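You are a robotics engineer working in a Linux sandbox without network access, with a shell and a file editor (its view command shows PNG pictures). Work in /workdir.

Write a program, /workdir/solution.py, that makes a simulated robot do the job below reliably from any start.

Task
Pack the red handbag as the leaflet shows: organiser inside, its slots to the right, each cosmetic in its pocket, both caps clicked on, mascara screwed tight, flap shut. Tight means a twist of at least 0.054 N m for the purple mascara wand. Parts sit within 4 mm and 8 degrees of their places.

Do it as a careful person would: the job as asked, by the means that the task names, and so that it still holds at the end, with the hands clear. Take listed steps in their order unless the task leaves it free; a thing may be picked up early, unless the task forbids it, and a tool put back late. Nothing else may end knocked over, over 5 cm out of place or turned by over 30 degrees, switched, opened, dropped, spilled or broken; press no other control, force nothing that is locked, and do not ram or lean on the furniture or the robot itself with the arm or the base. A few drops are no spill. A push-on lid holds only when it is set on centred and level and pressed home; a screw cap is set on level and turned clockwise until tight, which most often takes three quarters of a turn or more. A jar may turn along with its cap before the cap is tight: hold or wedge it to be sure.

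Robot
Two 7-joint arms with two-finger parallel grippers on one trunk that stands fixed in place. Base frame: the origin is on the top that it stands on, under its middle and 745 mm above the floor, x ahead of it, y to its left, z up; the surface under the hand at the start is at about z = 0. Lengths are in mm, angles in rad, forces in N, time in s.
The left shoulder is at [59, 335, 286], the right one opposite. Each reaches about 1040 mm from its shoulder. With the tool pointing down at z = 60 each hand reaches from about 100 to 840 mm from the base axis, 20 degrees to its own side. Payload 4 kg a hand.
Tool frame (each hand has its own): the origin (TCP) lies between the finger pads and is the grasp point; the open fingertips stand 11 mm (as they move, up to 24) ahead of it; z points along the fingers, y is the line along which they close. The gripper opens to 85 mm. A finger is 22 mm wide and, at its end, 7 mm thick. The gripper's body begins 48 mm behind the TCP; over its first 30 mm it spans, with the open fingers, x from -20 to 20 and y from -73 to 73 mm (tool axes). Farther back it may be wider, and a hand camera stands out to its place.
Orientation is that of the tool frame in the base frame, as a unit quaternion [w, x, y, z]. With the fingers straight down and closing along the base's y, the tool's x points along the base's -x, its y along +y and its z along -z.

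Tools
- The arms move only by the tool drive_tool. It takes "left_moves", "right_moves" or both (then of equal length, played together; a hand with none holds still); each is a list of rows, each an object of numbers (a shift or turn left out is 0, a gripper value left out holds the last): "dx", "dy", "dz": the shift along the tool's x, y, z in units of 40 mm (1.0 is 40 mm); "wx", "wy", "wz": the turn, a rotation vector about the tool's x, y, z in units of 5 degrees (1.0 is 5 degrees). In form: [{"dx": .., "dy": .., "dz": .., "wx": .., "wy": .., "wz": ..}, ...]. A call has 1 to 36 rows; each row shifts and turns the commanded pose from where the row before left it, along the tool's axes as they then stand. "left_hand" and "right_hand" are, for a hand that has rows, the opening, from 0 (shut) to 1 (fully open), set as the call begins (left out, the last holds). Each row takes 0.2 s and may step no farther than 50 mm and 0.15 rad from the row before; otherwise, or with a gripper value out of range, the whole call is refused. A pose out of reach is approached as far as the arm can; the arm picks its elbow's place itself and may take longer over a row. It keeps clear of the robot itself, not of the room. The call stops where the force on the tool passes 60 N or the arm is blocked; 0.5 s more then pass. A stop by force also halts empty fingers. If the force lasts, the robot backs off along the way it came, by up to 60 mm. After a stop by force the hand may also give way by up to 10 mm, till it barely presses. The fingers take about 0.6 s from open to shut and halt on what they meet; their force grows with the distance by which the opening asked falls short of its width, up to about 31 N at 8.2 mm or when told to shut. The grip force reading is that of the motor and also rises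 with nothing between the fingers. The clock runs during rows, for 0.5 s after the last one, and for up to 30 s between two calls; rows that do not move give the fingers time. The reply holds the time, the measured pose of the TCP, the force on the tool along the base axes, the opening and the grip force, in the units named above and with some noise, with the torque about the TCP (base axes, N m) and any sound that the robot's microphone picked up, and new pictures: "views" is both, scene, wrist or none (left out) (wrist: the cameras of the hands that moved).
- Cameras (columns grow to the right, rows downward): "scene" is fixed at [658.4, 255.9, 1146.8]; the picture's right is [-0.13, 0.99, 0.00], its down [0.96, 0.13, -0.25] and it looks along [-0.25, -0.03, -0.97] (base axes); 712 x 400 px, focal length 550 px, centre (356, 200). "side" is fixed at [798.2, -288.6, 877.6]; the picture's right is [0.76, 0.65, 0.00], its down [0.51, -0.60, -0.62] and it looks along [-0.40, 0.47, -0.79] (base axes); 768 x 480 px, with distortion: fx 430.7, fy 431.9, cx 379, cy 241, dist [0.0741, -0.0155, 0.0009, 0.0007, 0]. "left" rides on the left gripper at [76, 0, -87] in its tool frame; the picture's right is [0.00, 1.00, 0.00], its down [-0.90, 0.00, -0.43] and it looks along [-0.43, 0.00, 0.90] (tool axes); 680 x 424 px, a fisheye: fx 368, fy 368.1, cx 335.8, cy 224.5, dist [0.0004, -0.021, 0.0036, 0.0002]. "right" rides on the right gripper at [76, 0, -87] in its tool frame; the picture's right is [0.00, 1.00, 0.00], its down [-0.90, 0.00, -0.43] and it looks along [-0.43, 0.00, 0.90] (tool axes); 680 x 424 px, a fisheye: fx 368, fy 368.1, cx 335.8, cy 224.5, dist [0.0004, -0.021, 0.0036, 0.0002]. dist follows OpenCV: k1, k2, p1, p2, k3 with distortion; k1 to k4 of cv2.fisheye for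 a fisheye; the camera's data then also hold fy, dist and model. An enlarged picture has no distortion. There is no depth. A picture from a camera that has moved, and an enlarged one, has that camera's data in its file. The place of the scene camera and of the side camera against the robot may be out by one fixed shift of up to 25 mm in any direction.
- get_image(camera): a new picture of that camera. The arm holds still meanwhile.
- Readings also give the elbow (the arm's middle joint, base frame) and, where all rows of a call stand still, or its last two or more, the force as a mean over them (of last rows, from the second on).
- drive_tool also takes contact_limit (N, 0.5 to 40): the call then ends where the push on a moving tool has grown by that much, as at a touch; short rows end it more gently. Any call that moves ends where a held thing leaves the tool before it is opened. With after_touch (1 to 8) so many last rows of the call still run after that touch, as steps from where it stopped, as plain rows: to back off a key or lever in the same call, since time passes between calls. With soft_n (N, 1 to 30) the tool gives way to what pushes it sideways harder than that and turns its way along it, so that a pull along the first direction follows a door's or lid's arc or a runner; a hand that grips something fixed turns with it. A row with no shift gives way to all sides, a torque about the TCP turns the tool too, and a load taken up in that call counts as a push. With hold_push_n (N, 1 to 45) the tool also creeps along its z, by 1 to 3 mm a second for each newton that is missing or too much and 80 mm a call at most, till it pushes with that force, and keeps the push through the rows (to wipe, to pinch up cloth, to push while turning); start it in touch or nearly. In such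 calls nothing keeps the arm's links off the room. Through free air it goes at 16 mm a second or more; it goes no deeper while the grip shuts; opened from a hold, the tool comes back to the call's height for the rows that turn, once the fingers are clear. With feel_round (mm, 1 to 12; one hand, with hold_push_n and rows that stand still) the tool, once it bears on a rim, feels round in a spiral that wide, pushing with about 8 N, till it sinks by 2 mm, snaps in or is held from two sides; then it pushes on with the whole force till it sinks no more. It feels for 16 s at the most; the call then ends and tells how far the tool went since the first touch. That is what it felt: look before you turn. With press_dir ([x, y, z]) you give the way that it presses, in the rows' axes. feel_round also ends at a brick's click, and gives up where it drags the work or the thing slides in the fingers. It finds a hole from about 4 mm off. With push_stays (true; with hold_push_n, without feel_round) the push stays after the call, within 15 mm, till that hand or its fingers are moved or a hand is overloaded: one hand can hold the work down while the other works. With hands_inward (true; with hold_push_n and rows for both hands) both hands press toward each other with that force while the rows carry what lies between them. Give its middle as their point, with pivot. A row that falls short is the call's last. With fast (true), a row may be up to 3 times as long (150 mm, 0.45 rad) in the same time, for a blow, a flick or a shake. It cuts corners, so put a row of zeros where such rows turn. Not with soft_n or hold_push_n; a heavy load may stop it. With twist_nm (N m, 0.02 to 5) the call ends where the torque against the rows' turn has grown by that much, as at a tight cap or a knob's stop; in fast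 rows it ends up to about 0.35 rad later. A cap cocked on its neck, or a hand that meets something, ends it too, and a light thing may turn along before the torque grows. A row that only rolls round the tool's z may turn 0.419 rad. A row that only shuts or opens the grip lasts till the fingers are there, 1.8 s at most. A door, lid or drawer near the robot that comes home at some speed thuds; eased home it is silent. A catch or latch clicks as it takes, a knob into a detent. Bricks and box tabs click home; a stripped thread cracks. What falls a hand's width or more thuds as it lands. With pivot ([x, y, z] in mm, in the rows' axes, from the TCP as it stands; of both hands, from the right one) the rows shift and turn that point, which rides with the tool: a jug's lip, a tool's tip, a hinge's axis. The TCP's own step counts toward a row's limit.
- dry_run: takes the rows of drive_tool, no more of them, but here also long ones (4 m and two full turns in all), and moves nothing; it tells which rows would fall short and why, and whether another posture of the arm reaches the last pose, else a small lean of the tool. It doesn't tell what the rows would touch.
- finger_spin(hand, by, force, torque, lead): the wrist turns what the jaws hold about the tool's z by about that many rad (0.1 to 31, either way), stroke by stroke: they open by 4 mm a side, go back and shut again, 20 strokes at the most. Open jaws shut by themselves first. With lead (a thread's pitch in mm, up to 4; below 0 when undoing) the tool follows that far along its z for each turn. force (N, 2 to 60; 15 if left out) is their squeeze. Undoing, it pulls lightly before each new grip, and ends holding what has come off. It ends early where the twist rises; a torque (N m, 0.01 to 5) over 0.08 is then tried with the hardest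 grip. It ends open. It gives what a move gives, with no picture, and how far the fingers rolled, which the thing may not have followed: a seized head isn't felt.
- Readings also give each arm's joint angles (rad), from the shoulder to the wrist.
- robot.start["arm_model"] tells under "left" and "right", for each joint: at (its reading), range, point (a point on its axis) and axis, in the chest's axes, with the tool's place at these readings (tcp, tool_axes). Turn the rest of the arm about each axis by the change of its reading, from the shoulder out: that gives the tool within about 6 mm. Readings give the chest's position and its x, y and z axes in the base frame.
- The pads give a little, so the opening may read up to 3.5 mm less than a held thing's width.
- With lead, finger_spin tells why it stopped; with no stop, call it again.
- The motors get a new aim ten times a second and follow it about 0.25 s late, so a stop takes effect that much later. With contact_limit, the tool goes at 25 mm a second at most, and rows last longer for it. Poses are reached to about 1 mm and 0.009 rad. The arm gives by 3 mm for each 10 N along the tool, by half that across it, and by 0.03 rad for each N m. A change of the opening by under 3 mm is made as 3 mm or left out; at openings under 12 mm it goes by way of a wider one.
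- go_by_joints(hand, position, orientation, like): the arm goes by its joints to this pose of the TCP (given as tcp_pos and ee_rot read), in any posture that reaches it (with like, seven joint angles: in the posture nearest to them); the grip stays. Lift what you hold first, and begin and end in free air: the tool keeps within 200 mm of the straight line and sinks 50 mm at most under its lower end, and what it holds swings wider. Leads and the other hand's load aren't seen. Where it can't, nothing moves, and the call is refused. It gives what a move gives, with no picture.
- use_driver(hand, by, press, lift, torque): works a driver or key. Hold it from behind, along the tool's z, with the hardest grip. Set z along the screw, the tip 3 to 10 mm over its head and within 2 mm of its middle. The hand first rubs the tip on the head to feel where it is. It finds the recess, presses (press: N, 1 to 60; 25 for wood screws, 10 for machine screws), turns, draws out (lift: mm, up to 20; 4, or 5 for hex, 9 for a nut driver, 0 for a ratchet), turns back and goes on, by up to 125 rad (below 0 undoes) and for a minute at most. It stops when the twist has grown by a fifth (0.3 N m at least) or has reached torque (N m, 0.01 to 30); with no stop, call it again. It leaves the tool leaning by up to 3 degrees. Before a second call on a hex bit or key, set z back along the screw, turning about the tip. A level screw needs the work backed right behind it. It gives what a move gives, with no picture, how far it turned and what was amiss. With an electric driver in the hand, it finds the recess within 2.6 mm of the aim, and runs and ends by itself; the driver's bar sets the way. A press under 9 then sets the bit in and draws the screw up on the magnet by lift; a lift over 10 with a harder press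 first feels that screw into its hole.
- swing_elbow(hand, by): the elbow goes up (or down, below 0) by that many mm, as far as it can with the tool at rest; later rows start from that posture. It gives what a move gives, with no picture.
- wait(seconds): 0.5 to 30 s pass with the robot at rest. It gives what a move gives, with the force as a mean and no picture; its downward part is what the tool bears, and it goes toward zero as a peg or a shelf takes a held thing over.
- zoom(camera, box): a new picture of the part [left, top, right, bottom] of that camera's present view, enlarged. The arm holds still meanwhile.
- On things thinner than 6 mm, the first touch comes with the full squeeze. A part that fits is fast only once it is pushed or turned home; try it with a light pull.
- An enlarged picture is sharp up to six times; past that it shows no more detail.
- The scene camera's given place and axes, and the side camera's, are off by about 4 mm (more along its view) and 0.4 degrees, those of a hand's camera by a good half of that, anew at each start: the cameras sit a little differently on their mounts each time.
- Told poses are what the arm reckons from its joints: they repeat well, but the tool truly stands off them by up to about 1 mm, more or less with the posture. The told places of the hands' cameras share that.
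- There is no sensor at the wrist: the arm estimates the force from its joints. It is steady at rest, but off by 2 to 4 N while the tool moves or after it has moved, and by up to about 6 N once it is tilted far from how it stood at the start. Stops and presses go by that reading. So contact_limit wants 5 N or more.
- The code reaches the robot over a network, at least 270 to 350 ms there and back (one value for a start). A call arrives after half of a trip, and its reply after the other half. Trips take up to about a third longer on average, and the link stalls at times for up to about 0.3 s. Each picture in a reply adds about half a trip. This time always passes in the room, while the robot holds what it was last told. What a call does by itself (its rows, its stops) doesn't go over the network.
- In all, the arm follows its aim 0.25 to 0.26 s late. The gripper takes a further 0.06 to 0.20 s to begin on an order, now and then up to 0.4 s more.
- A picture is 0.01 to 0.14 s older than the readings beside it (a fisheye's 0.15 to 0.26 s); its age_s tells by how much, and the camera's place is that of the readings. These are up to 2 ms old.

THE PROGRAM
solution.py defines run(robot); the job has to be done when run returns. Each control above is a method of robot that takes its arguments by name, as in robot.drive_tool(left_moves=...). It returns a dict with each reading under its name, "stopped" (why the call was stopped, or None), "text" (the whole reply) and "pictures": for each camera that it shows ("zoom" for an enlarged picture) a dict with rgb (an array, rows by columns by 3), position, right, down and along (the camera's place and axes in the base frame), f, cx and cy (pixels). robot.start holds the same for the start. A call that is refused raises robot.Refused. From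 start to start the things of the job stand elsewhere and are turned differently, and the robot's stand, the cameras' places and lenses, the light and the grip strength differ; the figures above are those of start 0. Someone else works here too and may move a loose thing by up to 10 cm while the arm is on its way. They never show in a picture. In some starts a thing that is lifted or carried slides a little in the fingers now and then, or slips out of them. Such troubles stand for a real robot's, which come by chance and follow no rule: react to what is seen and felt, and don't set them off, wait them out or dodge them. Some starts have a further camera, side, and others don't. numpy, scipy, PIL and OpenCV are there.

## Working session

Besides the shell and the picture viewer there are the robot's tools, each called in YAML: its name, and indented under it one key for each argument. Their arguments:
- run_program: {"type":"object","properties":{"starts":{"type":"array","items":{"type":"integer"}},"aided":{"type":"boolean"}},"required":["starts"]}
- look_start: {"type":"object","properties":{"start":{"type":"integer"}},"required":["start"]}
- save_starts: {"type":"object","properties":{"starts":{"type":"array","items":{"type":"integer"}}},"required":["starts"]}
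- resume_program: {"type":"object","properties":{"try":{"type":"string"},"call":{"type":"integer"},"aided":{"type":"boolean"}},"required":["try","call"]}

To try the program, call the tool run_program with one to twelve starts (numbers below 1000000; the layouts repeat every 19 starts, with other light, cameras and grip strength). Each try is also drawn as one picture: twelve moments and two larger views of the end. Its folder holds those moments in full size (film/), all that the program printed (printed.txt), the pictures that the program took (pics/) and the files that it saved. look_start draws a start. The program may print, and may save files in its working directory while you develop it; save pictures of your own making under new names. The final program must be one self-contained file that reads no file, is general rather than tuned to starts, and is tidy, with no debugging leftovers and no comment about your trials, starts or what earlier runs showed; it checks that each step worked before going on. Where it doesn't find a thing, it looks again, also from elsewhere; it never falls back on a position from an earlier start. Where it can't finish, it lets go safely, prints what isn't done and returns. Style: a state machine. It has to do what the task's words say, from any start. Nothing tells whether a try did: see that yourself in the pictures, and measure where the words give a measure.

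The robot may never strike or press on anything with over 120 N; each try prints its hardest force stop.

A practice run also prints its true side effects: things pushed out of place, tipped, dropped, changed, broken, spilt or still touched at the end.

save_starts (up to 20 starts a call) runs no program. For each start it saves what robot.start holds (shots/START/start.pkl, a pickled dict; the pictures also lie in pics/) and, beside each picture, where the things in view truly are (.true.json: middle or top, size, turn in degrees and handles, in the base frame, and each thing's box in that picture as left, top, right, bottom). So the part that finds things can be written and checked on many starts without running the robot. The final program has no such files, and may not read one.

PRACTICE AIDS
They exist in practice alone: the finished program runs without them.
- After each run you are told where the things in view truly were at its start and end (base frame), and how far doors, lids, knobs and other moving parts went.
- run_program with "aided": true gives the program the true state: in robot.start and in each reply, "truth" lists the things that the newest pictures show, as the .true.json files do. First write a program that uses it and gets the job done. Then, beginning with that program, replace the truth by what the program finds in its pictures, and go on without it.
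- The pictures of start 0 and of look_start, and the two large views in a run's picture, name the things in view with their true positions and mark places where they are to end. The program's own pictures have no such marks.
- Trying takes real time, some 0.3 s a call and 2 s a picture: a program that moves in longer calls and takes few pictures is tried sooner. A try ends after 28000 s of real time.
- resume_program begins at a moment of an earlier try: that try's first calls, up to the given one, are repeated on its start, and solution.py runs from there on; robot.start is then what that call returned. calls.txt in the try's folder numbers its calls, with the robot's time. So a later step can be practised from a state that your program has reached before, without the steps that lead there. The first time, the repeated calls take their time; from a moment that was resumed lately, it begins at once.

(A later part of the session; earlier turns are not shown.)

```bash
cd /workdir && cat src/f_job.py
```

```text
# ---------------------------------------------------------------- the job

ORDER = (ORGANISER, PERFUME, MASCARA, LIPSTICK, PERFUME_CAP, LIPSTICK_CAP, WAND, COMPACT, CARTON, SERUM)
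# Points in the board's frame from over which the board and the table round it can be seen.
LOOKOUTS = [(10, 260, 0), (70, -290, 0), (-170, -250, 0), (-190, -110, 0), (210, -60, 0), (-60, -470, 0), (210, 260, 0),
            (20, 30, 0), (-90, 400, 0), (-240, 130, 0)]
FOUND, TRIES = 0.55, 8
# The twists to tighten the wand to, stroke by stroke, in N m: 0.054 and a margin for the reading. The push holds its tube.
TWISTS, SCREW_PUSH = (0.14, 0.13, 0.12, 0.11, 0.1, 0.09, 0.09), 32.0


class State(Enum):
    (SURVEY, CALIBRATE, CHOOSE, FIND, GRASP, SWEEP, SET_DOWN, INSERT, PRESS, SCREW, TIGHTEN, CHECK, CENTRE, SHUT, LATCH,
     RECOVER, LEAVE, END) = range(18)


class Job:
    """The state machine: each state has a method of its name, which gives the next state or raises Trouble."""

    def __init__(self, robot):
        self.robot = robot
        self.world = World([Arm(robot, side).shoulder for side in PARKS])
        self.places = self.world.places
        self.hands = [Hand(robot, side, self.world) for side in PARKS]
        self.planner = Planner(self.world, self.hands)
        self.hand, self.thing, self.plan = self.hands[0], ORGANISER, None
        self.views, self.sure, self.packed = [], set(), []
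        self.calibrated = self.delivered = self.clicked = self.closed = False
        self.failed, self.troubles, self.datum = None, 0, 0.0

    def run(self):
        state = State.SURVEY
        while state is not State.END:
            try:
                state = getattr(self, state.name.lower())()
            except Trouble as trouble:
                print(f"{state.name.lower()}: {trouble}")
                if state is not State.RECOVER:
                    self.failed = state
                self.troubles += 1
                state = State.RECOVER if self.troubles < TRIES else State.LEAVE
        undone = [thing.name for thing in ORDER if thing not in self.packed] + ["flap"] * (not self.closed)
        print(f"Not done: {', '.join(undone)}." if undone else "The handbag is packed and shut.")

    # ------------------------------------------------------------ places

    def due(self):
        """The next thing to pack."""
        return next((thing for thing in ORDER if thing not in self.packed), None)

    def seat(self, thing):
        """Where the thing belongs."""
        if thing is ORGANISER:
            return self.places[BAG].shifted(BAG_FLOOR * UP)
        if thing in POCKETS:
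            return self.places[ORGANISER] @ Place([0.0, POCKETS[thing], POCKET_FLOOR])
        body, height = SEATS[thing]
        return self.seat(body).shifted(height * UP)

    @staticmethod
    def entry(thing):
        """How far over its seat the thing first meets what it goes into or onto."""
        if thing in SEATS:
            return SEATS[thing][0].length - SEATS[thing][1]
        return RIM - BAG_FLOOR if thing is ORGANISER else DECK - POCKET_FLOOR

    def place_organiser(self, place):
        self.places[ORGANISER] = place
        self.places.update({thing: self.seat(thing) for thing in self.packed if thing is not ORGANISER})

    def outline(self, thing):
        return self.places[thing].out(thing.corners)

    # ------------------------------------------------------------ looking

    def use(self, hand):
        if hand is not self.hand:
            self.hand.park()
            self.hand = hand
        return hand

    def regard(self, point, eyes, psi=None, hands=None):
        """Bring a hand's camera to one of the eyes to see the point; gives that hand, or None."""
        for hand in hands or sorted(self.hands, key=lambda hand: hand is not self.hand):
            for eye in eyes:
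                pose = hand.vantage(eye, point, hand.radial(point) + hand.twist(hand.pose) if psi is None else psi)
                if pose:
                    self.use(hand).travel(pose, None if hand.thing else WIDE)
                    return hand
        return None

    def overlook(self, point, psi=None, hands=None, height=440.0):
        """A picture from high over the point, in a list that is empty where no hand gets there."""
        asides = [0.0] + [length * heading(k * QUARTER) for length in (70.0, 150.0) for k in range(4)]
        eyes = [at_height(point, z) + aside for aside in asides for z in (height, height + 60.0)]
        hand = self.regard(at_height(point, 30.0), eyes, psi, hands)
        return [hand.look()] if hand else []

    def face(self, bag):
        """Give the work to the hand that is nearer to the bag, and take the bag to stand square to the room."""
        if not self.calibrated:
            self.hands.sort(key=lambda hand: apart(hand.shoulder, bag.origin))
            for hand in self.hands:
                hand.front = heading(bag.yaw) * np.sign(heading(bag.yaw) @ bag.origin)

    def sight_bag(self, guesses):
        """Find the bag from over each of these places in turn."""
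        self.places.pop(BAG, None)
        for guess in guesses:
            self.face(guess)
            front = self.hand.front
            views = self.overlook(guess.origin + about_z(bearing(front)) @ [15, 40, 0], bearing(front), self.hands[:1], 480.0)
            place, score = self.world.search(views, BAG, [guess] * self.calibrated)
            if score > FOUND:
                self.places[BAG] = place
                self.face(place)
                return views
        raise Trouble("the handbag is not to be seen")

    def sight_leaflet(self):
        """Keep clear of the leaflet or, if it can't be made out, of all that is behind that end of the board."""
        board = self.places[BOARD]
        behind = self.places[LEAFLET] = board @ Place([-BOARD.half[0] - 20.0, 300.0, 0.0])
        views = self.overlook(behind.out([-20.0, -20.0, 0.0]), board.yaw)
        for view in views:
            self.places[LEAFLET] = leaflet_foot(view, behind) or behind
        return views

    def likely(self, thing):
        """Where the thing may well be: in the board's place for it, or in its own once it has been brought there."""
        rests = [self.places[BOARD] @ Place(RESTS[thing])] if thing in RESTS else []
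        return rests + [self.seat(thing)] if self.delivered else rests

    def hunt(self, missing, views, points):
        """Search the views for the missing things, and look from over these points until all are found."""
        newest = len(views)
        for point in [None] + points:
            if point is not None:
                more = self.overlook(point)
                views, newest = views + more, len(more)
            results = {}
            while missing and newest:
                for thing in missing:
                    results[thing] = results.get(thing) or self.world.search(views, thing, self.likely(thing), newest)
                best = max(results, key=lambda thing: results[thing][1])
                if results[best][1] < FOUND:
                    break
                self.places[best] = results[best][0]
                missing.remove(best)
                results = {thing: result for thing, result in results.items() if thing.colour != best.colour}
            if not missing:
                break

    def inspect(self, thing):
        """Make sure of a loose thing's place and posture from two sides."""
        place = self.places[thing]
        middle, views = place.out(thing.middle), []
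        upper = np.maximum(self.outline(thing), [-np.inf, -np.inf, middle[2] + 0.4 * np.ptp(self.outline(thing)[:, 2])])
        axis = bearing(place.axis) if lying(place) else self.hand.radial(middle) + QUARTER
        for side in (axis, axis + np.pi):
            eyes = [middle + distance * (np.sin(slope) * heading(side + aside) + np.cos(slope) * UP)
                    for slope in (0.6, 0.35) for aside in (0.0, -0.45, 0.45, -0.9, 0.9) for distance in (290.0, 400.0)]
            eyes = [eye for eye in eyes if self.world.visible(eye, upper, [thing]).mean() > 0.7]
            hand = self.regard(middle, eyes)
            if hand:
                views.append(hand.zoom(middle + (thing.radius + 35.0) * np.r_[np.eye(3), -np.eye(3)]))
        place, score = self.world.search(views, thing, self.likely(thing) + [place])
        if views and score < FOUND:
            del self.places[thing]
            raise Trouble(f"the {thing.name} is not where it seemed to be")
        if views:
            self.places[thing] = self.world.oriented(views, thing, self.world.refit(views, thing, place)[0])

    def settle_board(self, views):
        """Correct the board's place by the things that stand in its places, and theirs by the board's."""
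        board, shifts = self.places[BOARD], []
        for thing, view in ((thing, view) for thing in self.sure for view in views):
            rest = board @ Place(RESTS[thing])
            place, share = self.world.refit([view], thing, self.world.centred(view, thing, rest))
            if share > 0.5:
                shifts.append(place.origin - rest.origin)
        if len(shifts) > 2:
            board = self.places[BOARD] = board.shifted(np.median(shifts, 0))
        self.places.update({thing: board @ Place(RESTS[thing]) for thing in self.sure | {STAND}})

    def confirm(self, view, thing, least_share=0.2):
        """Refine the thing's place from a close picture."""
        place, share = self.world.refit([view], thing, self.places[thing], (6.0, 3.0, 1.5, 0.7))
        if share < least_share or share < 0.7 and self.world.borne_out([view], thing, place) < 0.45:
            raise Trouble(f"the {thing.name} is no longer where it was")
        if thing is ORGANISER:
            self.place_organiser(place)
        self.places[thing] = place

    # ------------------------------------------------------------ states that look

    def survey(self):
        """Find the bag, the board and every thing, first where the board has a place for it."""
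        guesses = []
        for hand in self.hands:
            hand.park()
        for name in {"scene", "side"} & set(self.robot.start["pictures"]):
            picture = self.hand.ask("get_image", camera=name)["pictures"][name]
            guesses.append(self.world.search([View(picture, Camera(picture))], BAG))
        guesses = [place for place, score in sorted(guesses, key=lambda guess: -guess[1]) if score > 0.3]
        self.views = self.sight_bag(guesses + [Place([380.0, y, 0.0]) for y in (300.0, 0.0, -300.0)])
        board = self.places[BOARD] = self.places[BAG] @ Place([-10.0, 0.0, 0.0])
        for point in board.out(LOOKOUTS[:2]):
            self.views += self.overlook(point, board.yaw)
        board = self.places[BOARD] = self.world.refit(self.views, BOARD, board, (8.0, 4.0, 2.0, 1.0))[0]
        self.places.update({thing: board @ Place(rest) for thing, rest in RESTS.items()})
        self.views += self.sight_leaflet()
        self.sure = {thing for thing in ORDER[1:] if self.world.borne_out(self.views, thing, self.places[thing]) > 0.45}
        missing = [thing for thing in ORDER if thing not in self.sure]
        for thing in missing:
            self.places.pop(thing, None)
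        self.hunt(missing, self.views, list(board.out(LOOKOUTS[2:])))
        return State.CALIBRATE if ORGANISER in self.places else State.FIND

    def calibrate(self):
        """Learn how the working hand's camera sits on its mount, from three sides of the organiser."""
        hand, place, views = self.use(self.hands[0]), self.places[ORGANISER], []
        for twist in (1.3, 0.0, -1.3):
            psi = hand.radial(place.origin) + twist
            hand.travel(hand.cleared(Place.hand(place.origin + 208.0 * UP - 40.0 * heading(psi), psi), WIDE), WIDE)
            views.append(hand.zoom(place.out(ORGANISER.corners), margin=25))
            if self.world.borne_out(views[-1:], ORGANISER, place, 15.0) < 0.6:
                raise Trouble("the organiser is no longer where it was")
        place = self.world.oriented(views + self.views, ORGANISER, self.world.search(views[1:2], ORGANISER, [place])[0])
        place, share = self.world.refit(views, ORGANISER, place, (6.0, 4.0, 2.0, 1.0, 0.6), [3.0] * 3 + [0.006] * 3)
        if share < 0.6:
            hand.camera.mount[:] = 0.0
            raise Trouble("the pictures of the organiser do not agree")
        self.places[ORGANISER], self.calibrated = place, True
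        views = [view for view in self.views if view.camera is hand.camera]
        for thing in (BAG, BOARD):
            self.places[thing] = self.world.refit(views, thing, self.places[thing], (5.0, 2.5, 1.2))[0]
        self.settle_board(views)
        self.sure.add(ORGANISER)
        return State.CHOOSE

    def choose(self):
        self.failed, self.troubles, self.planner = None, 0, Planner(self.world, self.hands)
        self.hands[0].sounds.clear()
        self.thing, self.delivered = self.due(), False
        if self.thing is None:
            return State.SHUT
        return State.GRASP if self.thing in self.sure else State.FIND

    def find(self):
        """Find the thing anew: near where it was, then all over the table."""
        thing, board = self.thing, self.places[BOARD]
        if self.failed is not None or thing not in self.places:
            last = self.places.pop(thing, self.hand.pose).origin
            points = sorted(board.out(LOOKOUTS), key=lambda point: apart(point, last))
            homes = [place.origin for place in self.likely(thing) if apart(place.origin, last) > 100.0]
            self.hunt([thing], [], [last] + homes + points)
        if thing not in self.places:
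            raise Trouble(f"the {thing.name} is not to be seen")
        if not self.calibrated:
            return State.CALIBRATE
        seat, place = self.seat(thing), self.places[thing]
        if upright(place) and np.linalg.norm(place.origin - seat.origin) < (12.0 if thing is ORGANISER else 5.0):
            return self.after_insertion()
        self.inspect(thing)
        self.sure.add(thing)
        return State.GRASP

    def check(self):
        """See that the thing sits in its place, or feel for its top where the picture leaves a doubt."""
        thing, hand = self.thing, self.use(self.hands[0])
        seat = self.seat(thing)
        self.places[thing] = seat
        if thing is not ORGANISER:
            hand.travel(hand.cleared(Place.hand(at_height(seat.origin, 215.0), seat.yaw + thing.holds[0][1]), WIDE), WIDE)
            view = hand.zoom(self.outline(ORGANISER), self.outline(thing))
            self.confirm(view, ORGANISER)
            self.places[thing] = seat = self.seat(thing)
            if self.world.borne_out([view], thing, seat, 1.5) < 0.45:
                self.gauge()
                self.touch_top(thing, most=2.0)
                hand.withdraw()
            self.packed.append(thing)
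        return State.CENTRE if thing in (ORGANISER, WAND, SERUM) else State.CHOOSE
< truncated lines 285-304 >
...self.outline(thing), margin=25)
        self.confirm(view, thing, 0.5 if thing is ORGANISER else 0.2)
        correction = self.places[thing] @ plan.source.inverse()
        pose = correction @ plan.pose
        hand.move(pose.backed(30.0), step=5.0, contact_limit=2.5 * TOUCH)
        if hand.feel(pose) > 2.5:
            raise Trouble(f"the fingers met something on their way to the {thing.name}")
        hand.take(thing, plan.width)
        hand.move(*[correction @ pose for pose in plan.way_out], step=20.0)
        return State.INSERT if plan.direct else State.SET_DOWN

    def sweep(self):
        """Push a thing that the hands can't get round into the open."""
        thing, self.failed = self.thing, State.SWEEP
        pusher = self.planner.sweep(thing, self.places[thing])
        if pusher is None:
            raise Trouble(f"the {thing.name} can't be pushed into the open")
        hand, (above, start, end, *away) = self.use(pusher[0]), pusher[1]
        hand.travel(above, 0.0)
        if hand.feel(start) > 2.5 or hand.feel(end) > 2.5:
            raise Trouble(f"the fingers met something beside the {thing.name}")
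        hand.move(*away, step=20.0)
        self.places[thing] = self.places[thing].shifted(end.origin - start.origin)
        return State.FIND

    def set_down(self):
        """Leave the thing on a free part of the board, from where it can be taken up better."""
        thing, hand, landing = self.thing, self.hand, self.plan.landing
        hand.travel(landing.shifted(35.0 * UP) @ hand.hold.inverse())
        hand.check_hold(hand.zoom(self.outline(thing), margin=40))
        hand.move(landing.shifted(12.0 * UP) @ hand.hold.inverse(), step=15.0)
        hand.feel(landing.shifted(-4.0 * UP) @ hand.hold.inverse(), 2.0)
        hand.release(12.0)
        self.places[thing] = landing
        hand.go(hand.pose.backed(60.0), step=20.0)
        return State.GRASP

    def over(self, target, height):
        """The hand's pose that has its load this high over the target."""
        hand, goal = self.hand, target.shifted(height * UP)
        if isinstance(hand.thing, Turned):
            turn = target.yaw + hand.thing.holds[0][1] - (goal @ hand.hold.inverse()).psi
            goal = Place(goal.origin, about_z(turn) @ goal.axes)
        return goal @ hand.hold.inverse()

    def line_up(self):
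        """Bring the load down to just over its place, with an eye on both; gives that place."""
        thing, hand, entry = self.thing, self.hand, self.entry(self.thing)
        if thing is ORGANISER:
            hand.travel(hand.cleared(self.over(self.seat(thing) @ Place([-60.0, 0.0, 0.0]), 147.0), hand.opening))
            view = hand.zoom(self.outline(thing), self.places[BAG].out(BAG.rim[0]))
            hand.check_hold(view)
            self.confirm(view, BAG)
            hand.move(hand.pose.shifted(self.places[BAG].axes @ [60.0, 0.0, 0.0]))
            return self.seat(thing)
        hand.travel(self.over(self.seat(thing), CRUISE - self.seat(thing).origin[2]))
        view = hand.zoom(self.outline(thing), self.outline(ORGANISER))
        hand.check_hold(view)
        if abs(hand.pose.axis[2]) > 0.9:  # Leaning fingers hide the organiser.
            self.confirm(view, ORGANISER)
        hand.move(self.over(self.seat(thing), entry + 20.0), step=20.0)
        target = self.seat(thing)
        view = hand.zoom(self.outline(thing), target.out(np.array([[-35, -45, 25], [35, 45, 25], [35, -45, 25], [-35, 45, 25]])))
        hand.check_hold(view)
        place, share = self.world.refit([view], ORGANISER, self.places[ORGANISER], (2.0, 1.0, 0.6))
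        if share > 0.4:
            self.place_organiser(place)
        return self.seat(thing)

    def insert(self):
        """Lower the organiser into the bag, a part into its pocket, or a cap or the wand onto its body."""
        thing, hand, entry = self.thing, self.hand, self.entry(self.thing)
        self.delivered = True
        target = self.line_up()
        hand.sounds.clear()
        for gap in (10.0, 3.0):
            hand.move(self.over(target, entry + gap), step=10.0)
        goal = self.over(target, -3.0)
        lowest = (100.0 if thing is COMPACT else 94.0) + tip_reach(hand.width)
        goal = goal.raised_to(max(goal.origin[2], lowest))
        deep_enough = max(goal.origin[2] + 3.0, self.over(target, entry - 10.0 if thing in POCKETS else 10.0).origin[2])
        hand.feel(goal, 3.0)
        if hand.pose.origin[2] > deep_enough:
            if thing is not ORGANISER:
                hand.drive([np.zeros(6)] * 3, hold_push_n=8.0, feel_round=3.0, press_dir=(-UP @ hand.pose.axes).tolist())
            hand.ease()
            hand.feel(hand.pose.raised_to(goal.origin[2]), 3.0)
        if hand.pose.origin[2] > deep_enough:
            raise Trouble(f"the {thing.name} does not go in")
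        hand.release(20.0 if thing is ORGANISER else 4.5)
        self.places[thing] = target
        hand.move(hand.pose.raised_to(CRUISE + 25.0), step=20.0)
        return self.after_insertion()

    def after_insertion(self):
        return State.SCREW if self.thing is WAND else State.PRESS if self.thing in SEATS else State.CHECK

    def tips_at(self, thing, height, opening=0.0):
        """The hand as it is turned, upright, with its fingertips this high over the top of the seated thing."""
        top = (self.places[thing] if thing is ORGANISER else self.seat(thing)).out(thing.length * UP)
        return Place.hand(top + (self.datum + height + tip_reach(opening)) * UP, self.hand.pose.psi)

    def proud(self, thing):
        """How far the shut fingertips are over where the top of the seated thing should be."""
        return self.hand.pose.origin[2] - self.tips_at(thing, 0.0).origin[2]

    def touch_top(self, thing, least=-1.9, most=7.0):
        """Set the shut fingertips on the thing's top, which has to stand proud by an amount in this range."""
        self.hand.move(self.tips_at(thing, 9.0), step=15.0)
        self.hand.feel(self.tips_at(thing, least - 1.2), 2.0)
        if not least < self.proud(thing) < most:
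            self.delivered &= thing is not self.thing or self.proud(thing) > least
            raise Trouble(f"the top of the {thing.name} is not felt where it should be")

    def gauge(self):
        """Learn on the top of the organiser's tab by how much the hand's told height is off; ends over the thing."""
        hand, self.datum = self.use(self.hands[0]), 0.0
        seat = self.seat(self.thing)
        above = [Place.hand(at_height(place.origin, CRUISE + 25.0), seat.yaw + self.thing.holds[0][1])
                 for place in (self.places[ORGANISER], seat)]
        hand.travel(above[0])
        hand.grip(0.0)
        self.touch_top(ORGANISER, -7.0)
        self.datum = self.proud(ORGANISER)
        hand.move(*above, step=25.0)
        return hand

    def press(self):
        """Press a cap home with the fingertips until it clicks."""
        thing, hand = self.thing, self.gauge()
        self.touch_top(thing)
        hand.bear(18.0)
        if not hand.heard("snap", "click"):
            hand.bear(30.0)
        home = self.proud(thing) < (2.0 if hand.heard("snap", "click") else 0.5)
        hand.withdraw()
        if not home:
            raise Trouble(f"the {thing.name} has not clicked on")
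        return State.CHECK

    def screw(self):
        """Run the wand down between the pads."""
        hand, stroke = self.gauge(), 4.6
        hand.grip(24.0)
        for _ in range(5):
            hand.rewind(stroke)
            for height in (-7.0, -9.0):
                hand.move(self.tips_at(WAND, height, 16.0), step=15.0)
            if abs(hand.grip(0.0) - WAND.holds[0][2]) > 3.5:
                self.delivered = hand.opening > 2.0
                raise Trouble("the wand is not between the fingers")
            hand.bear(8.0)
            hand.roll(stroke, hold_push_n=8.0)
            hand.ease()
            hand.grip(24.0)
            hand.move(self.tips_at(WAND, -6.0, 16.0), step=10.0)
        return State.TIGHTEN

    def tighten(self):
        """Turn the wand by its top, under a push that keeps the tube from turning, until it has twice borne the twist."""
        hand, stroke, borne = self.hand, 2.4, 0
        hand.move(self.tips_at(WAND, 14.0), step=15.0)
        hand.grip(0.0)
        for twist in TWISTS:
            hand.rewind(stroke)
            self.touch_top(WAND)
            down = self.proud(WAND) < 1.8
            hand.bear(SCREW_PUSH)
            borne += not hand.roll(stroke, 0.2, hold_push_n=SCREW_PUSH, twist_nm=twist) and down
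            hand.ease()
            hand.move(self.tips_at(WAND, 14.0), step=15.0)
            if borne == 2:
                return State.CHECK
        raise Trouble("the wand does not come tight")

    def centre(self):
        """Measure the organiser against the bag, and shift it by its tab until it sits in the middle."""
        hand = self.use(self.hands[0])
        for _ in range(4):
            bag = self.places[BAG]
            hand.travel(hand.cleared(Place.hand(bag.out([-35.0, 0.0, 250.0]), bag.yaw, 0.25), WIDE), WIDE)
            view = hand.zoom(bag.out(BAG.rim[0]), self.outline(ORGANISER))
            self.confirm(view, BAG)
            self.confirm(view, ORGANISER, 0.3)
            place, seat = self.places[ORGANISER], self.seat(ORGANISER)
            if np.linalg.norm((place.out(ORGANISER.corners) - seat.out(ORGANISER.corners)), axis=1).max() < 1.7:
                self.packed += [ORGANISER] * (ORGANISER not in self.packed)
                return State.CHOOSE
            tab = Place.hand([0.0, 0.0, ORGANISER.length - 8.0 + tip_reach(8.0)], 0.0)
            hand.travel((place @ tab).backed(25.0), 17.0)
            if hand.feel(place @ tab, 3.0) > 2.0 or abs(hand.grip(0.0) - ORGANISER.holds[0][2]) > 3.5:
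                raise Trouble("the organiser's tab is not between the fingers")
            hand.move(seat @ place.inverse() @ hand.pose, step=1.0)
            hand.grip(15.0)
            self.place_organiser(seat)
        raise Trouble("the organiser does not stay in the middle of the bag")

    @staticmethod
    def flap_path(aside):
        """The hand's poses, in the bag's frame, that lever the flap up by its lip and tip it over its hinge."""
        path = []
        for angle in np.radians(np.arange(176, 73, -2)):
            along, down = FLAP_LONG + 11.0 * abs(np.cos(angle)), np.interp(np.degrees(angle), [55, 90, 172], [62, 44, 26])
            path.append(Place.hand(HINGE + rotvec([0, -angle, 0]) @ [along, aside, -down], 0.0).backed(tip_reach(50.0)))
        return [path[0].backed(90.0), path[0].backed(55.0)] + path

    def flap_ways(self):
        """The hands and paths that can shut the flap, those with ample room behind it first."""
        ways = []
        for hand, aside in product(self.hands, (0.0, -45.0, 45.0, -70.0, 70.0, -90.0, 90.0)):
            path = [self.places[BAG] @ pose for pose in self.flap_path(aside)]
            room = self.world.room(hand_shape(50).skin, path[:3], [BAG], 14.0)
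            if room > 2.0 and hand.reaches(*path[::9], path[2]):
                ways.append((room, hand, path))
        return [way[1:] for way in sorted(ways, key=lambda way: -way[0])]

    def shut(self):
        ways = self.flap_ways()
        if not ways:
            raise Trouble("no hand can get behind the flap")
        hand, path = ways[self.troubles // 2 % len(ways)]
        self.use(hand).travel(path[0], 50.0)
        hand.move(path[1])
        if hand.feel(path[2], 5.0) > 3.0:
            raise Trouble("the fingers met something behind the flap")
        hand.sounds.clear()
        hand.follow(path[3:], rest=8)
        hand.go(hand.aloft(hand.pose))
        self.clicked = hand.heard("click")
        return State.LATCH

    def latch(self):
        """See that the flap is down; unless its catch was heard to take, press it and feel that it is home."""
        views = self.overlook(self.places[BAG].origin, self.places[BAG].yaw)
        bag = self.places.pop(BAG)
        down = self.world.borne_out(views, SHUT_BAG, bag, 10.0) > max(0.6, self.world.borne_out(views, BAG, bag, 10.0))
        self.places[BAG] = bag
        if not down:
            raise Trouble("the flap is not down")
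        if not self.clicked:
            top = bag @ Place.hand([25.0, 0.0, HINGE[2] + 2.5 + tip_reach(0.0) + self.datum], 0.0)
            hand = self.use(self.hands[0])
            hand.travel(top.backed(45.0), 0.0)
            hand.sounds.clear()
            hand.feel(top.backed(-5.0), 3.0)
            hand.bear(15.0)
            home = hand.heard("click") or abs(hand.pose.origin[2] - top.origin[2]) < 2.5
            hand.withdraw()
            if not home:
                raise Trouble("the flap has not caught")
        self.closed = True
        return State.LEAVE

    # ------------------------------------------------------------ ways out

    def recover(self):
        """Get clear, look at the bag again, and go back to the state that fits what is now held and known."""
        hand = self.hand
        hand.withdraw()
        if self.failed is State.SURVEY:
            return State.SURVEY
        if self.failed is State.SHUT:
            return State.LATCH
        if self.failed is State.GRASP and self.plan:
            self.planner.failures.append(self.plan)
        if self.failed in (State.INSERT, State.PRESS, State.SCREW, State.TIGHTEN, State.CHECK, State.CENTRE, State.LATCH):
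            bag = self.places[BAG]
            try:
                views = self.sight_bag([bag, self.places[BOARD]])
            finally:
                self.places.setdefault(BAG, bag)
            if ORGANISER in self.packed:
                guess = self.places[BAG] @ bag.inverse() @ self.places[ORGANISER]
                self.place_organiser(guess)
                self.place_organiser(self.world.refit(views, ORGANISER, guess, (8.0, 4.0, 2.0, 1.0))[0])
        if hand.thing and self.failed is State.SET_DOWN:
            self.planner.divert(self.plan)
        if hand.thing:
            return State.INSERT if self.plan.direct else State.SET_DOWN
        if self.failed is State.LATCH:
            return State.SHUT
        return State.CENTRE if self.failed is State.CENTRE and self.thing in self.packed else State.FIND

    def carry_aside(self):
        hand = self.hand
        for spot in self.planner.spots(hand.thing)[:1] if hand.thing else ():
            landing = self.world.resting(hand.thing, self.places[hand.thing].axes, spot, BOARD_TOP)
            hand.travel(landing.shifted(20.0 * UP) @ hand.hold.inverse())

    def leave(self):
        """Put down what is still held, and take the hand away, as far as each can be done."""
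        for step in (self.hand.withdraw, self.carry_aside, self.hand.put_down, self.hand.withdraw, self.hand.park):
            try:
                step()
            except Trouble as trouble:
                print(f"leave: {trouble}")
        return State.END


def run(robot):
    Job(robot).run()
```

View /workdir/runs/066_start198/film.png

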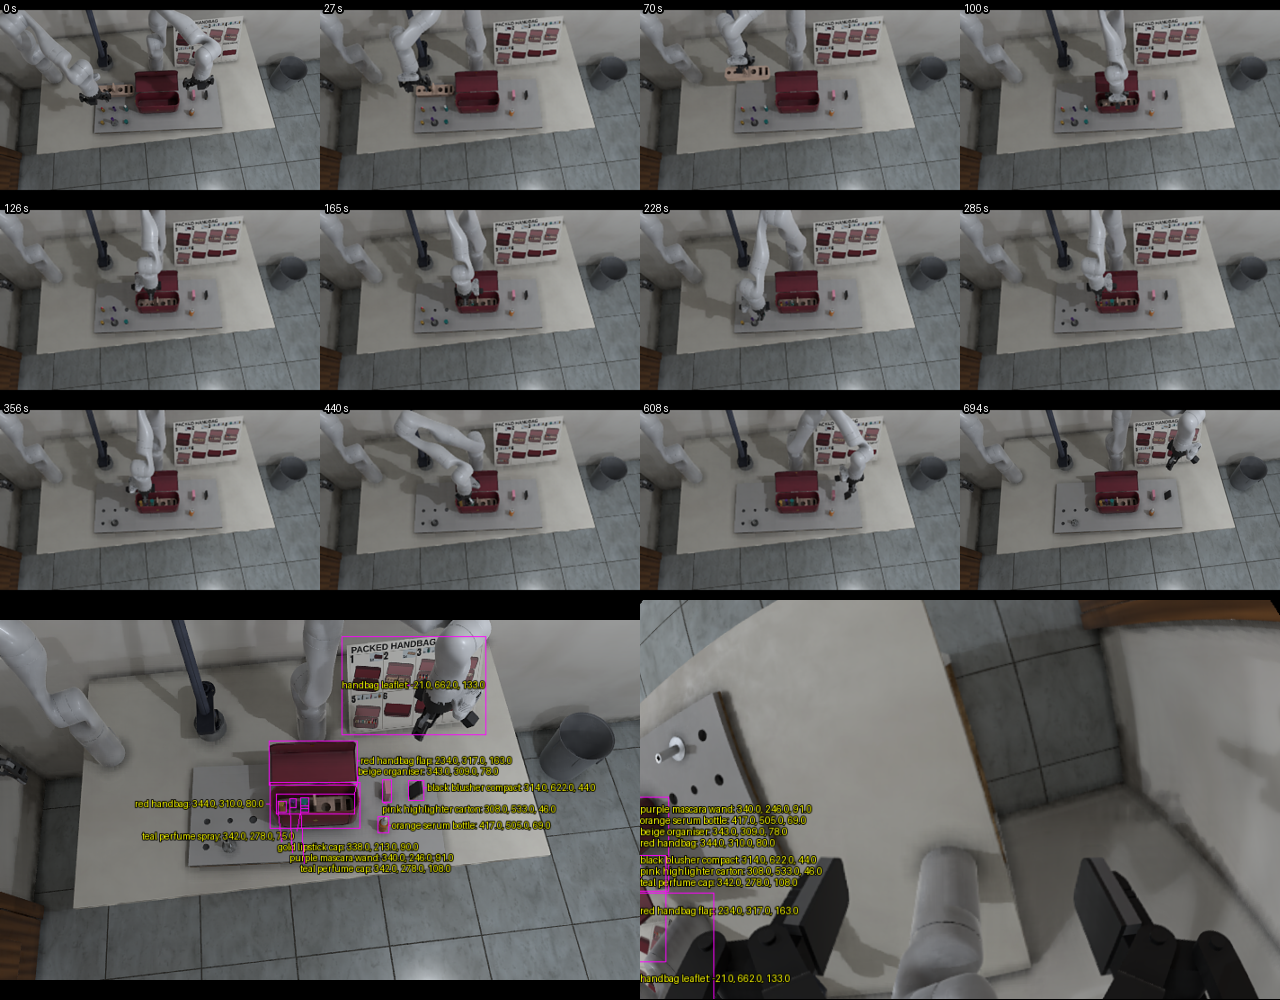

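```bash
cd /workdir && sed -n 283,306p src/f_job.py && cat src/d_world.py
```

```text
            self.packed.append(thing)
        return State.CENTRE if thing in (ORGANISER, WAND, SERUM) else State.CHOOSE

    # ------------------------------------------------------------ states that handle

    def grasp(self):
        """Take up the thing that is due or, if no hand can get at it, one that is in the way."""
        thing = self.thing = self.due()
        place = self.places[thing]
        if isinstance(thing, Slab) and upright(place) and np.cos(place.yaw - self.places[BAG].yaw) < 0:
            self.places[thing] = place @ ABOUT_TURN
        plan = self.plan = self.planner.plan(thing, self.places[thing])
        if plan is None and self.failed is State.GRASP:
            plan = self.plan = self.planner.unblock(thing, self.packed)
            if plan is None:
                return State.SWEEP
        if plan is None:
            raise Trouble(f"no hand can get at the {thing.name}")
        thing = self.thing = plan.thing
        hand = self.use(plan.hand)
        hand.travel(plan.pose.backed(Planner.HOVER), plan.opening)
        view = hand.zoom(self.outline(thing), margin=25)
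        self.confirm(view, thing, 0.5 if thing is ORGANISER else 0.2)
        correction = self.places[thing] @ plan.source.inverse()
# ---------------------------------------------------------------- what is known of the table

FLAT, ON_SIDE, ABOUT_TURN = rotvec([QUARTER, 0, 0]), rotvec([0, QUARTER, 0]), Place.level(np.zeros(3), np.pi)


def upright(place):
    return bool(place.axis[2] > 0.9)


def lying(place):
    return bool(abs(place.axis[2]) < 0.5)


def postures(thing):
    """The axes that the thing can have when it rests on a level top, in a list for each side that it can rest on."""
    turns = [about_z(angle) for angle in np.radians(np.arange(0, 360, 20))]
    if isinstance(thing, Turned):
        return [[np.eye(3)], [turn @ FLAT for turn in turns]]
    if isinstance(thing, Slab):
        return [[turn @ tilt for turn in turns[:9]] for tilt in (np.eye(3), FLAT, ON_SIDE)]
    return [turns]


def unexplained(colour, theirs):
    """Where a colour that is seen can't be that of the known things there, which have these colours."""
    return (theirs != colour) & (theirs != "robot") & (theirs != LOOKALIKES.get(colour, colour))


def leaflet_foot(view, about):
    """The place of the leaflet, told from the lowest row of the red drawings behind this place; or None."""
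    points = view.on_level(np.argwhere(view.coloured("red"))[:, ::-1], 30.0)
    points = points[(about.within(points)[:, 0] < 0.0) & (np.abs(about.within(points)[:, 1]) < 450.0)]
    if len(points) < 1000:
        return None
    frames = [Place.level(at_height(points.mean(0), 0.0), about.yaw + turn) for turn in np.radians(np.arange(-30, 31))]
    fronts = [np.percentile(frame.within(points)[:, 0], 99.5) for frame in frames]
    frame = frames[np.argmin(fronts)]
    x, y, _ = frame.within(points).T
    ends = np.percentile(y[x > min(fronts) - 70.0], [1, 99])
    return frame @ Place([min(fronts) + 42.0, ends.mean(), 0.0]) if np.ptp(ends) > 250.0 else None


class Patch:
    """The part of a view round a point, as a grid of rays, against which places of a thing are tried."""

    def __init__(self, world, view, thing, centre, radius):
        self.thing, self.eye = thing, view.eye
        sight = unit(centre - self.eye)
        across = unit(np.cross(sight, view.told_axes[1]))
        steps = np.linspace(-radius, radius, int(np.clip(radius, 44, 64)))
        points = centre + (steps[:, None, None] * across + steps[None, :, None] * np.cross(sight, across)).reshape(-1, 3)
        pixels = view.project(points)
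        self.rays, self.cell = unit(points - self.eye), (steps[1] - steps[0]) ** 2
        self.colours = sorted({solid.colour for solid in thing.solids} & {thing.colour, "red"})
        self.depth, theirs = world.depth(self.eye, self.rays, [thing], view.screens)
        shown = view.shows(pixels, 1) & (sight @ view.told_axes[2] > 0.3)
        self.depth[~shown] = 0.0
        self.seen = np.array([view.coloured(colour, pixels) & shown for colour in self.colours])
        self.unexplained = self.seen & np.array([unexplained(colour, theirs) for colour in self.colours])
        self.blobs = cv2.connectedComponents(self.unexplained.any(0).reshape(len(steps), -1).astype(np.uint8))[1].ravel()

    def compare(self, place):
        """The rays that should show the thing's colours if it were there, and those that do in the blobs that it meets."""
        entries = self.thing.entries(place.within(self.eye), self.rays @ place.axes)
        front = entries.min(0) < self.depth
        tints = np.array([str(solid.colour) for solid in self.thing.solids])[entries.argmin(0)]
        met = np.isin(self.blobs, self.blobs[front]) if self.blobs[front].any() else True
        return np.array([front & (tints == colour) for colour in self.colours]), self.seen & front | self.unexplained & met

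    def overlap(self, place):
        """The areas, in square mm, where picture and model agree and where either has the colours."""
        expected, seen = self.compare(place)
        return np.array([(expected & seen).sum(), (expected | seen).sum() * expected.any()]) * self.cell

    def aligned(self, place, limit):
        """The place, shifted on the level by at most limit so that its colour is centred on what is seen."""
        expected, seen = (rays[self.colours.index(self.thing.colour)] for rays in self.compare(place))
        if not expected.any() or not seen.any():
            return place
        here, there = self.rays[expected].mean(0), self.rays[seen].mean(0)
        shift = (place.out(self.thing.middle)[2] - self.eye[2]) * (there / there[2] - here / here[2])
        return place.shifted(shift * min(1.0, limit / (np.linalg.norm(shift) + 1e-9)))


class World:
    """The places of the things that have been found."""

    def __init__(self, shoulders):
        posts = [disc(55.0, 0.0, 70.0, "robot"), disc(35.0, 0.0, 900.0, "robot")]
        for x, y, z in shoulders:
            posts += [disc(54.0, 0.0, z, "robot", (x, y)), disc(68.0, z - 70.0, z + 400.0, "robot", (x, y))]
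        self.trunk = Thing("robot", None, posts)
        self.places = {self.trunk: Place(np.zeros(3))}

    def others(self, without):
        return [(thing, place) for thing, place in self.places.items() if thing not in without]

    def inside_board(self, p):
        """How far the point lies within the board's edge."""
        return float((BOARD.half - np.abs(self.places[BOARD].within(p)[:2])).min()) if BOARD in self.places else -100.0

    def in_bag(self, p):
        return BAG in self.places and bool(BAG.inside.distance(at_height(self.places[BAG].within(p), RIM)) < 0)

    def supports(self, thing, p, slack):
        """The heights of the tops that the thing may rest on within slack of this point."""
        if isinstance(thing, Bag):
            return [0.0]
        inside = self.inside_board(p)
        heights = [BOARD_TOP] * int(inside > -slack) + [0.0] * int(inside < slack)
        if self.in_bag(p):
            lined = thing is not ORGANISER and ORGANISER in self.places and self.in_bag(self.places[ORGANISER].origin)
            heights.append(BAG_FLOOR + DECK * lined)
        return heights

    @staticmethod
    def resting(thing, axes, p, height):
        """The place of the thing with these axes, on a top of this height, with its middle over p."""
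        low = 0.0 if isinstance(thing, Bag) else (thing.corners @ axes.T)[:, 2].min()
        return Place(at_height(p - axes @ thing.middle, height - low), axes)

    def clearances(self, points, without, enough):
        """The least distance of the points from each thing, if that is less than enough."""
        for thing, place in self.others(without):
            q = place.within(points)
            near = (np.abs(q - thing.middle) < np.abs(thing.corners - thing.middle).max(0) + max(enough, 0.0)).all(1)
            yield float(thing.distance(q[near]).min(initial=enough)) if near.any() else enough

    def room(self, points, corners, without=(), enough=30.0):
        """The least of these, the table counted in, for points that ride along straight lines through the corners."""
        for pose in [*corners[:1], *between(corners, 14.0)]:
            moved = pose.out(points)
            enough = min(moved[:, 2].min(), *self.clearances(moved, without, enough))
            if enough < 0.0:
                break
        return enough

    def depth(self, eye, rays, without=(), screens=()):
        """How far along each ray the nearest thing is, and its colour."""
        nearest, colours = np.full(len(rays), np.inf), np.full(len(rays), None)
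        for thing, place in [*self.others(without), *screens]:
            line = place.out(thing.middle) - eye
            near = np.flatnonzero(line @ line - (rays @ line) ** 2 < thing.radius**2)
            if len(near):
                entries = thing.entries(place.within(eye), rays[near] @ place.axes)
                closer = entries.min(0) < nearest[near]
                nearest[near[closer]] = entries.min(0)[closer]
                colours[near[closer]] = np.array([solid.colour for solid in thing.solids], object)[entries.argmin(0)[closer]]
        return nearest, colours

    def visible(self, eye, points, without=(), screens=()):
        return self.depth(eye, unit(points - eye), without, screens)[0] > np.linalg.norm(points - eye, axis=1) - 1.5

    def balance(self, view):
        """Learn the camera's grey from the board, once that is in view."""
        if BOARD in self.places and not view.camera.balanced:
            points = self.places[BOARD].out(np.mgrid[-150:151:10, -370:371:10, BOARD_TOP:BOARD_TOP + 1].reshape(3, -1).T)
            pixels = view.project(points)
            keep = view.shows(pixels) & self.visible(view.eye, points, (), view.screens)
            if keep.sum() > 100:
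                view.camera.grey = np.median(view.sample(view.rgb, pixels[keep, None])[:, 0], 0)
                view.camera.balanced = True

    def outline(self, thing, place, view, hide):
        """The thing's contour in the base frame; with hide, less what it or anything else hides."""
        groups, eye = [], place.within(view.eye)
        for points, tangents, outward, colour, visible in thing.outline(eye):
            if hide and visible.any():
                beside = points + 0.8 * outward
                own = thing.entries(eye, unit(beside - eye)).min(0) > np.linalg.norm(beside - eye, axis=1) - 1.5
                both_sides = place.out(np.concatenate([beside, points - 2.0 * outward]))
                visible = visible & own & self.visible(view.eye, both_sides, [thing], view.screens).reshape(2, -1).all(0)
            groups.append((place.out(points), tangents @ place.axes.T, outward @ place.axes.T, colour, visible))
        return groups

    def fit(self, views, thing, guess, frame, spread, reaches=(4.0, 2.0, 1.0, 0.6), mount_spread=None):
        """Refine a place by the edges; spread is how far it may shift along and turn about the frame's axes.

        Gives the place and the share of its outline that was found.
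        """
        free, inner = np.flatnonzero(spread), frame.inverse() @ guess

        def moved(values):
            change = np.zeros(6)
            change[free] = values
            return frame.nudged(change) @ inner

        values, share = fit_edges(views, lambda v, view, hide: self.outline(thing, moved(v), view, hide),
                                  np.zeros(len(free)), np.array(spread, float)[free], reaches, mount_spread)
        return moved(values), share

    def refit(self, views, thing, guess, reaches=(4.0, 2.0, 1.0, 0.6), mount_spread=None):
        """The same for a thing that rests on a level top."""
        turn = 0.0 if isinstance(thing, Turned) and not lying(guess) else reaches[0] / thing.radius
        spread = [reaches[0], reaches[0], 0, 0, 0, turn]
        return self.fit(views, thing, guess, Place(guess.out(thing.middle)), spread, reaches, mount_spread)

    def hollowness(self, view, thing, place):
        """By what share the middle of the end that faces the camera is darker than its rim, and which end that is."""
        end = thing.length * (place.within(view.eye)[2] > thing.middle[2])
        bore, outer = thing.hollow[1], thing.half[0]
        rim, middle = (np.concatenate([ring([0, 0, end], radius, 24)[0] for radius in radii])
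                       for radii in ([(bore + outer) / 2], [0.25 * bore, 0.5 * bore, 0.7 * bore]))
        levels = []
        for points in (place.out(rim), place.out(middle)):
            pixels = view.project(points)
            keep = view.shows(pixels) & self.visible(view.eye, points, [thing], view.screens)
            if keep.mean() < 0.4:
                return None, end
            levels.append(np.median(view.sample(view.rgb, pixels[keep, None]).sum(-1)))
        return 1.0 - levels[1] / levels[0], end

    def evidence(self, view, thing, place):
        """How many points of the thing's outline are found in the view, less a part of those that are not."""
        place, share = self.refit([view], thing, place)
        groups = self.outline(thing, place, view, True)
        return (share - 0.3) * sum((visible & view.shows(view.project(points))).sum() for points, *_, visible in groups)

    def oriented(self, views, thing, place):
        """The thing's place, turned end for end if its pockets, its opening or its neck are seen at the other end."""
        if thing is ORGANISER:
            return max((place, place @ ABOUT_TURN),
                       key=lambda way: sum(self.refit([view], thing, way, (8.0, 4.0, 2.5, 1.2))[1] for view in views))
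        if not (thing.hollow or isinstance(thing, Turned) and lying(place)):
            return place
        other, vote = place @ Place(2 * thing.body.place.origin, rotvec([0, np.pi, 0])), 0.0
        if not self.fits_in(thing, other):
            return place
        for view in views:
            if thing.hollow:
                darker, end = self.hollowness(view, thing, self.refit([view], thing, place)[0])
                vote += 0.0 if darker is None else (darker - 0.15) * (1 if end == thing.hollow[0] else -1)
            else:
                vote += self.evidence(view, thing, place) - self.evidence(view, thing, other)
        return other if vote < 0 else place

    def fits_in(self, thing, place):
        """Whether the thing can be there without reaching far into the board or the bag."""
        return all(other.distance(self.places[other].within(place.out(thing.skin))).min() > -5.0
                   for other in (BOARD, BAG) if other in self.places and thing is not BAG)

    def patches(self, views, thing, place, margin=22.0):
        return [Patch(self, view, thing, place.out(thing.middle), thing.radius + margin) for view in views]

    @staticmethod
    def agreement(patches, place, slack=3.0):
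        """How well the colours bear this place out, from 0 to 1; each view may be off by slack."""
        shared, either = sum(patch.overlap(patch.aligned(place, slack)) for patch in patches)
        return shared / max(either, 1.0) * min(1.0, shared / 120.0)

    def borne_out(self, views, thing, place, slack=3.0):
        return self.agreement(self.patches(views, thing, place), place, slack)

    def centred(self, view, thing, place):
        """The place, shifted by a little onto the thing's colour."""
        return self.patches([view], thing, place)[0].aligned(place, 12.0)

    def blobs(self, view, thing):
        """The points, at the height of the thing's middle, of patches of its colour that nothing known explains."""
        mask = cv2.morphologyEx(view.coloured(thing.colour).astype(np.uint8), cv2.MORPH_CLOSE, np.ones((3, 3)))
        count, labels, stats, _ = cv2.connectedComponentsWithStats(mask)
        found = []
        for k in np.flatnonzero(stats[1:, 4] >= 12) + 1:
            pixels = np.argwhere(labels == k)[::1 + stats[k, 4] // 400, ::-1].astype(float)
            new = unexplained(thing.colour, self.depth(view.eye, view.rays(pixels), [thing], view.screens)[1])
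            if new.mean() > 0.3:
                point = view.on_level(pixels[new].mean(0), thing.middle[2])
                area = stats[k, 4] * new.mean() * (np.linalg.norm(point - view.eye) / view.focal[0]) ** 2
                if 0.04 < area / thing.radius**2 < 8.0 and 50 < np.linalg.norm(point[:2]) < 950 and point[0] > -50:
                    found.append((area, point))
        return [point for _, point in sorted(found, key=lambda blob: -blob[0])[:4]]

    def candidates(self, view, thing, point):
        """The likeliest places of the thing for the blob at this point."""
        patch, trials = Patch(self, view, thing, point, thing.radius + 30.0), []

        def trial(axes, p, height):
            place = self.resting(thing, axes, p, height)
            for _ in range(2):
                place = patch.aligned(place, 60.0)
            return self.agreement([patch], place, 0.0), height, place

        for height, turns in product(self.supports(thing, point, 40.0), postures(thing)):
            found = sorted((trial(axes, point, height) for axes in turns), key=lambda t: -t[0])
            trials += [entry for entry in found[:2 if isinstance(thing, Slab) else 3] if entry[0] > 0.25]
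        for best in trials:
            for angle in (0.12, 0.06, 0.03) * (lying(best[2]) or not isinstance(thing, Turned)):
                _, height, place = best
                turned = [trial(about_z(a) @ place.axes, place.out(thing.middle), height) for a in (-angle, angle)]
                best = max([best] + turned, key=lambda t: t[0])
            if best[1] in self.supports(thing, best[2].out(thing.middle), 4.0) and self.fits_in(thing, best[2]):
                yield best[2]
                if thing is ORGANISER:
                    yield best[2] @ ABOUT_TURN

    def search(self, views, thing, likely=(), newest=2):
        """The place that best explains the views, and how well it does.

        The likely places are tried, and all that fit a patch of the thing's colour in the newest views.
        """
        best = (None, 0.0)
        for view in views[-newest:]:
            guesses = [(place, None) for point in self.blobs(view, thing) for place in self.candidates(view, thing, point)]
            guesses += [(guess, place) for place in likely for guess in (place, self.centred(view, thing, place))]
            slack = 3.5 if view.camera.mount.any() else 10.0
            for place, home in guesses:
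                place, share = self.refit([view], thing, place, (4.0 + thing.radius / 30, 2.5, 1.2))
                bonus = 0.08 - 0.04 * max(0.0, apart(place.origin, home.origin) - slack) if home else 0.0
                remote = max(0.0, -self.inside_board(place.origin) - 150.0) / 800.0
                score = 0.75 * self.borne_out(views, thing, place) + 0.25 * share + bonus - remote
                best = max(best, (place, score), key=lambda entry: entry[1])
        return best
```

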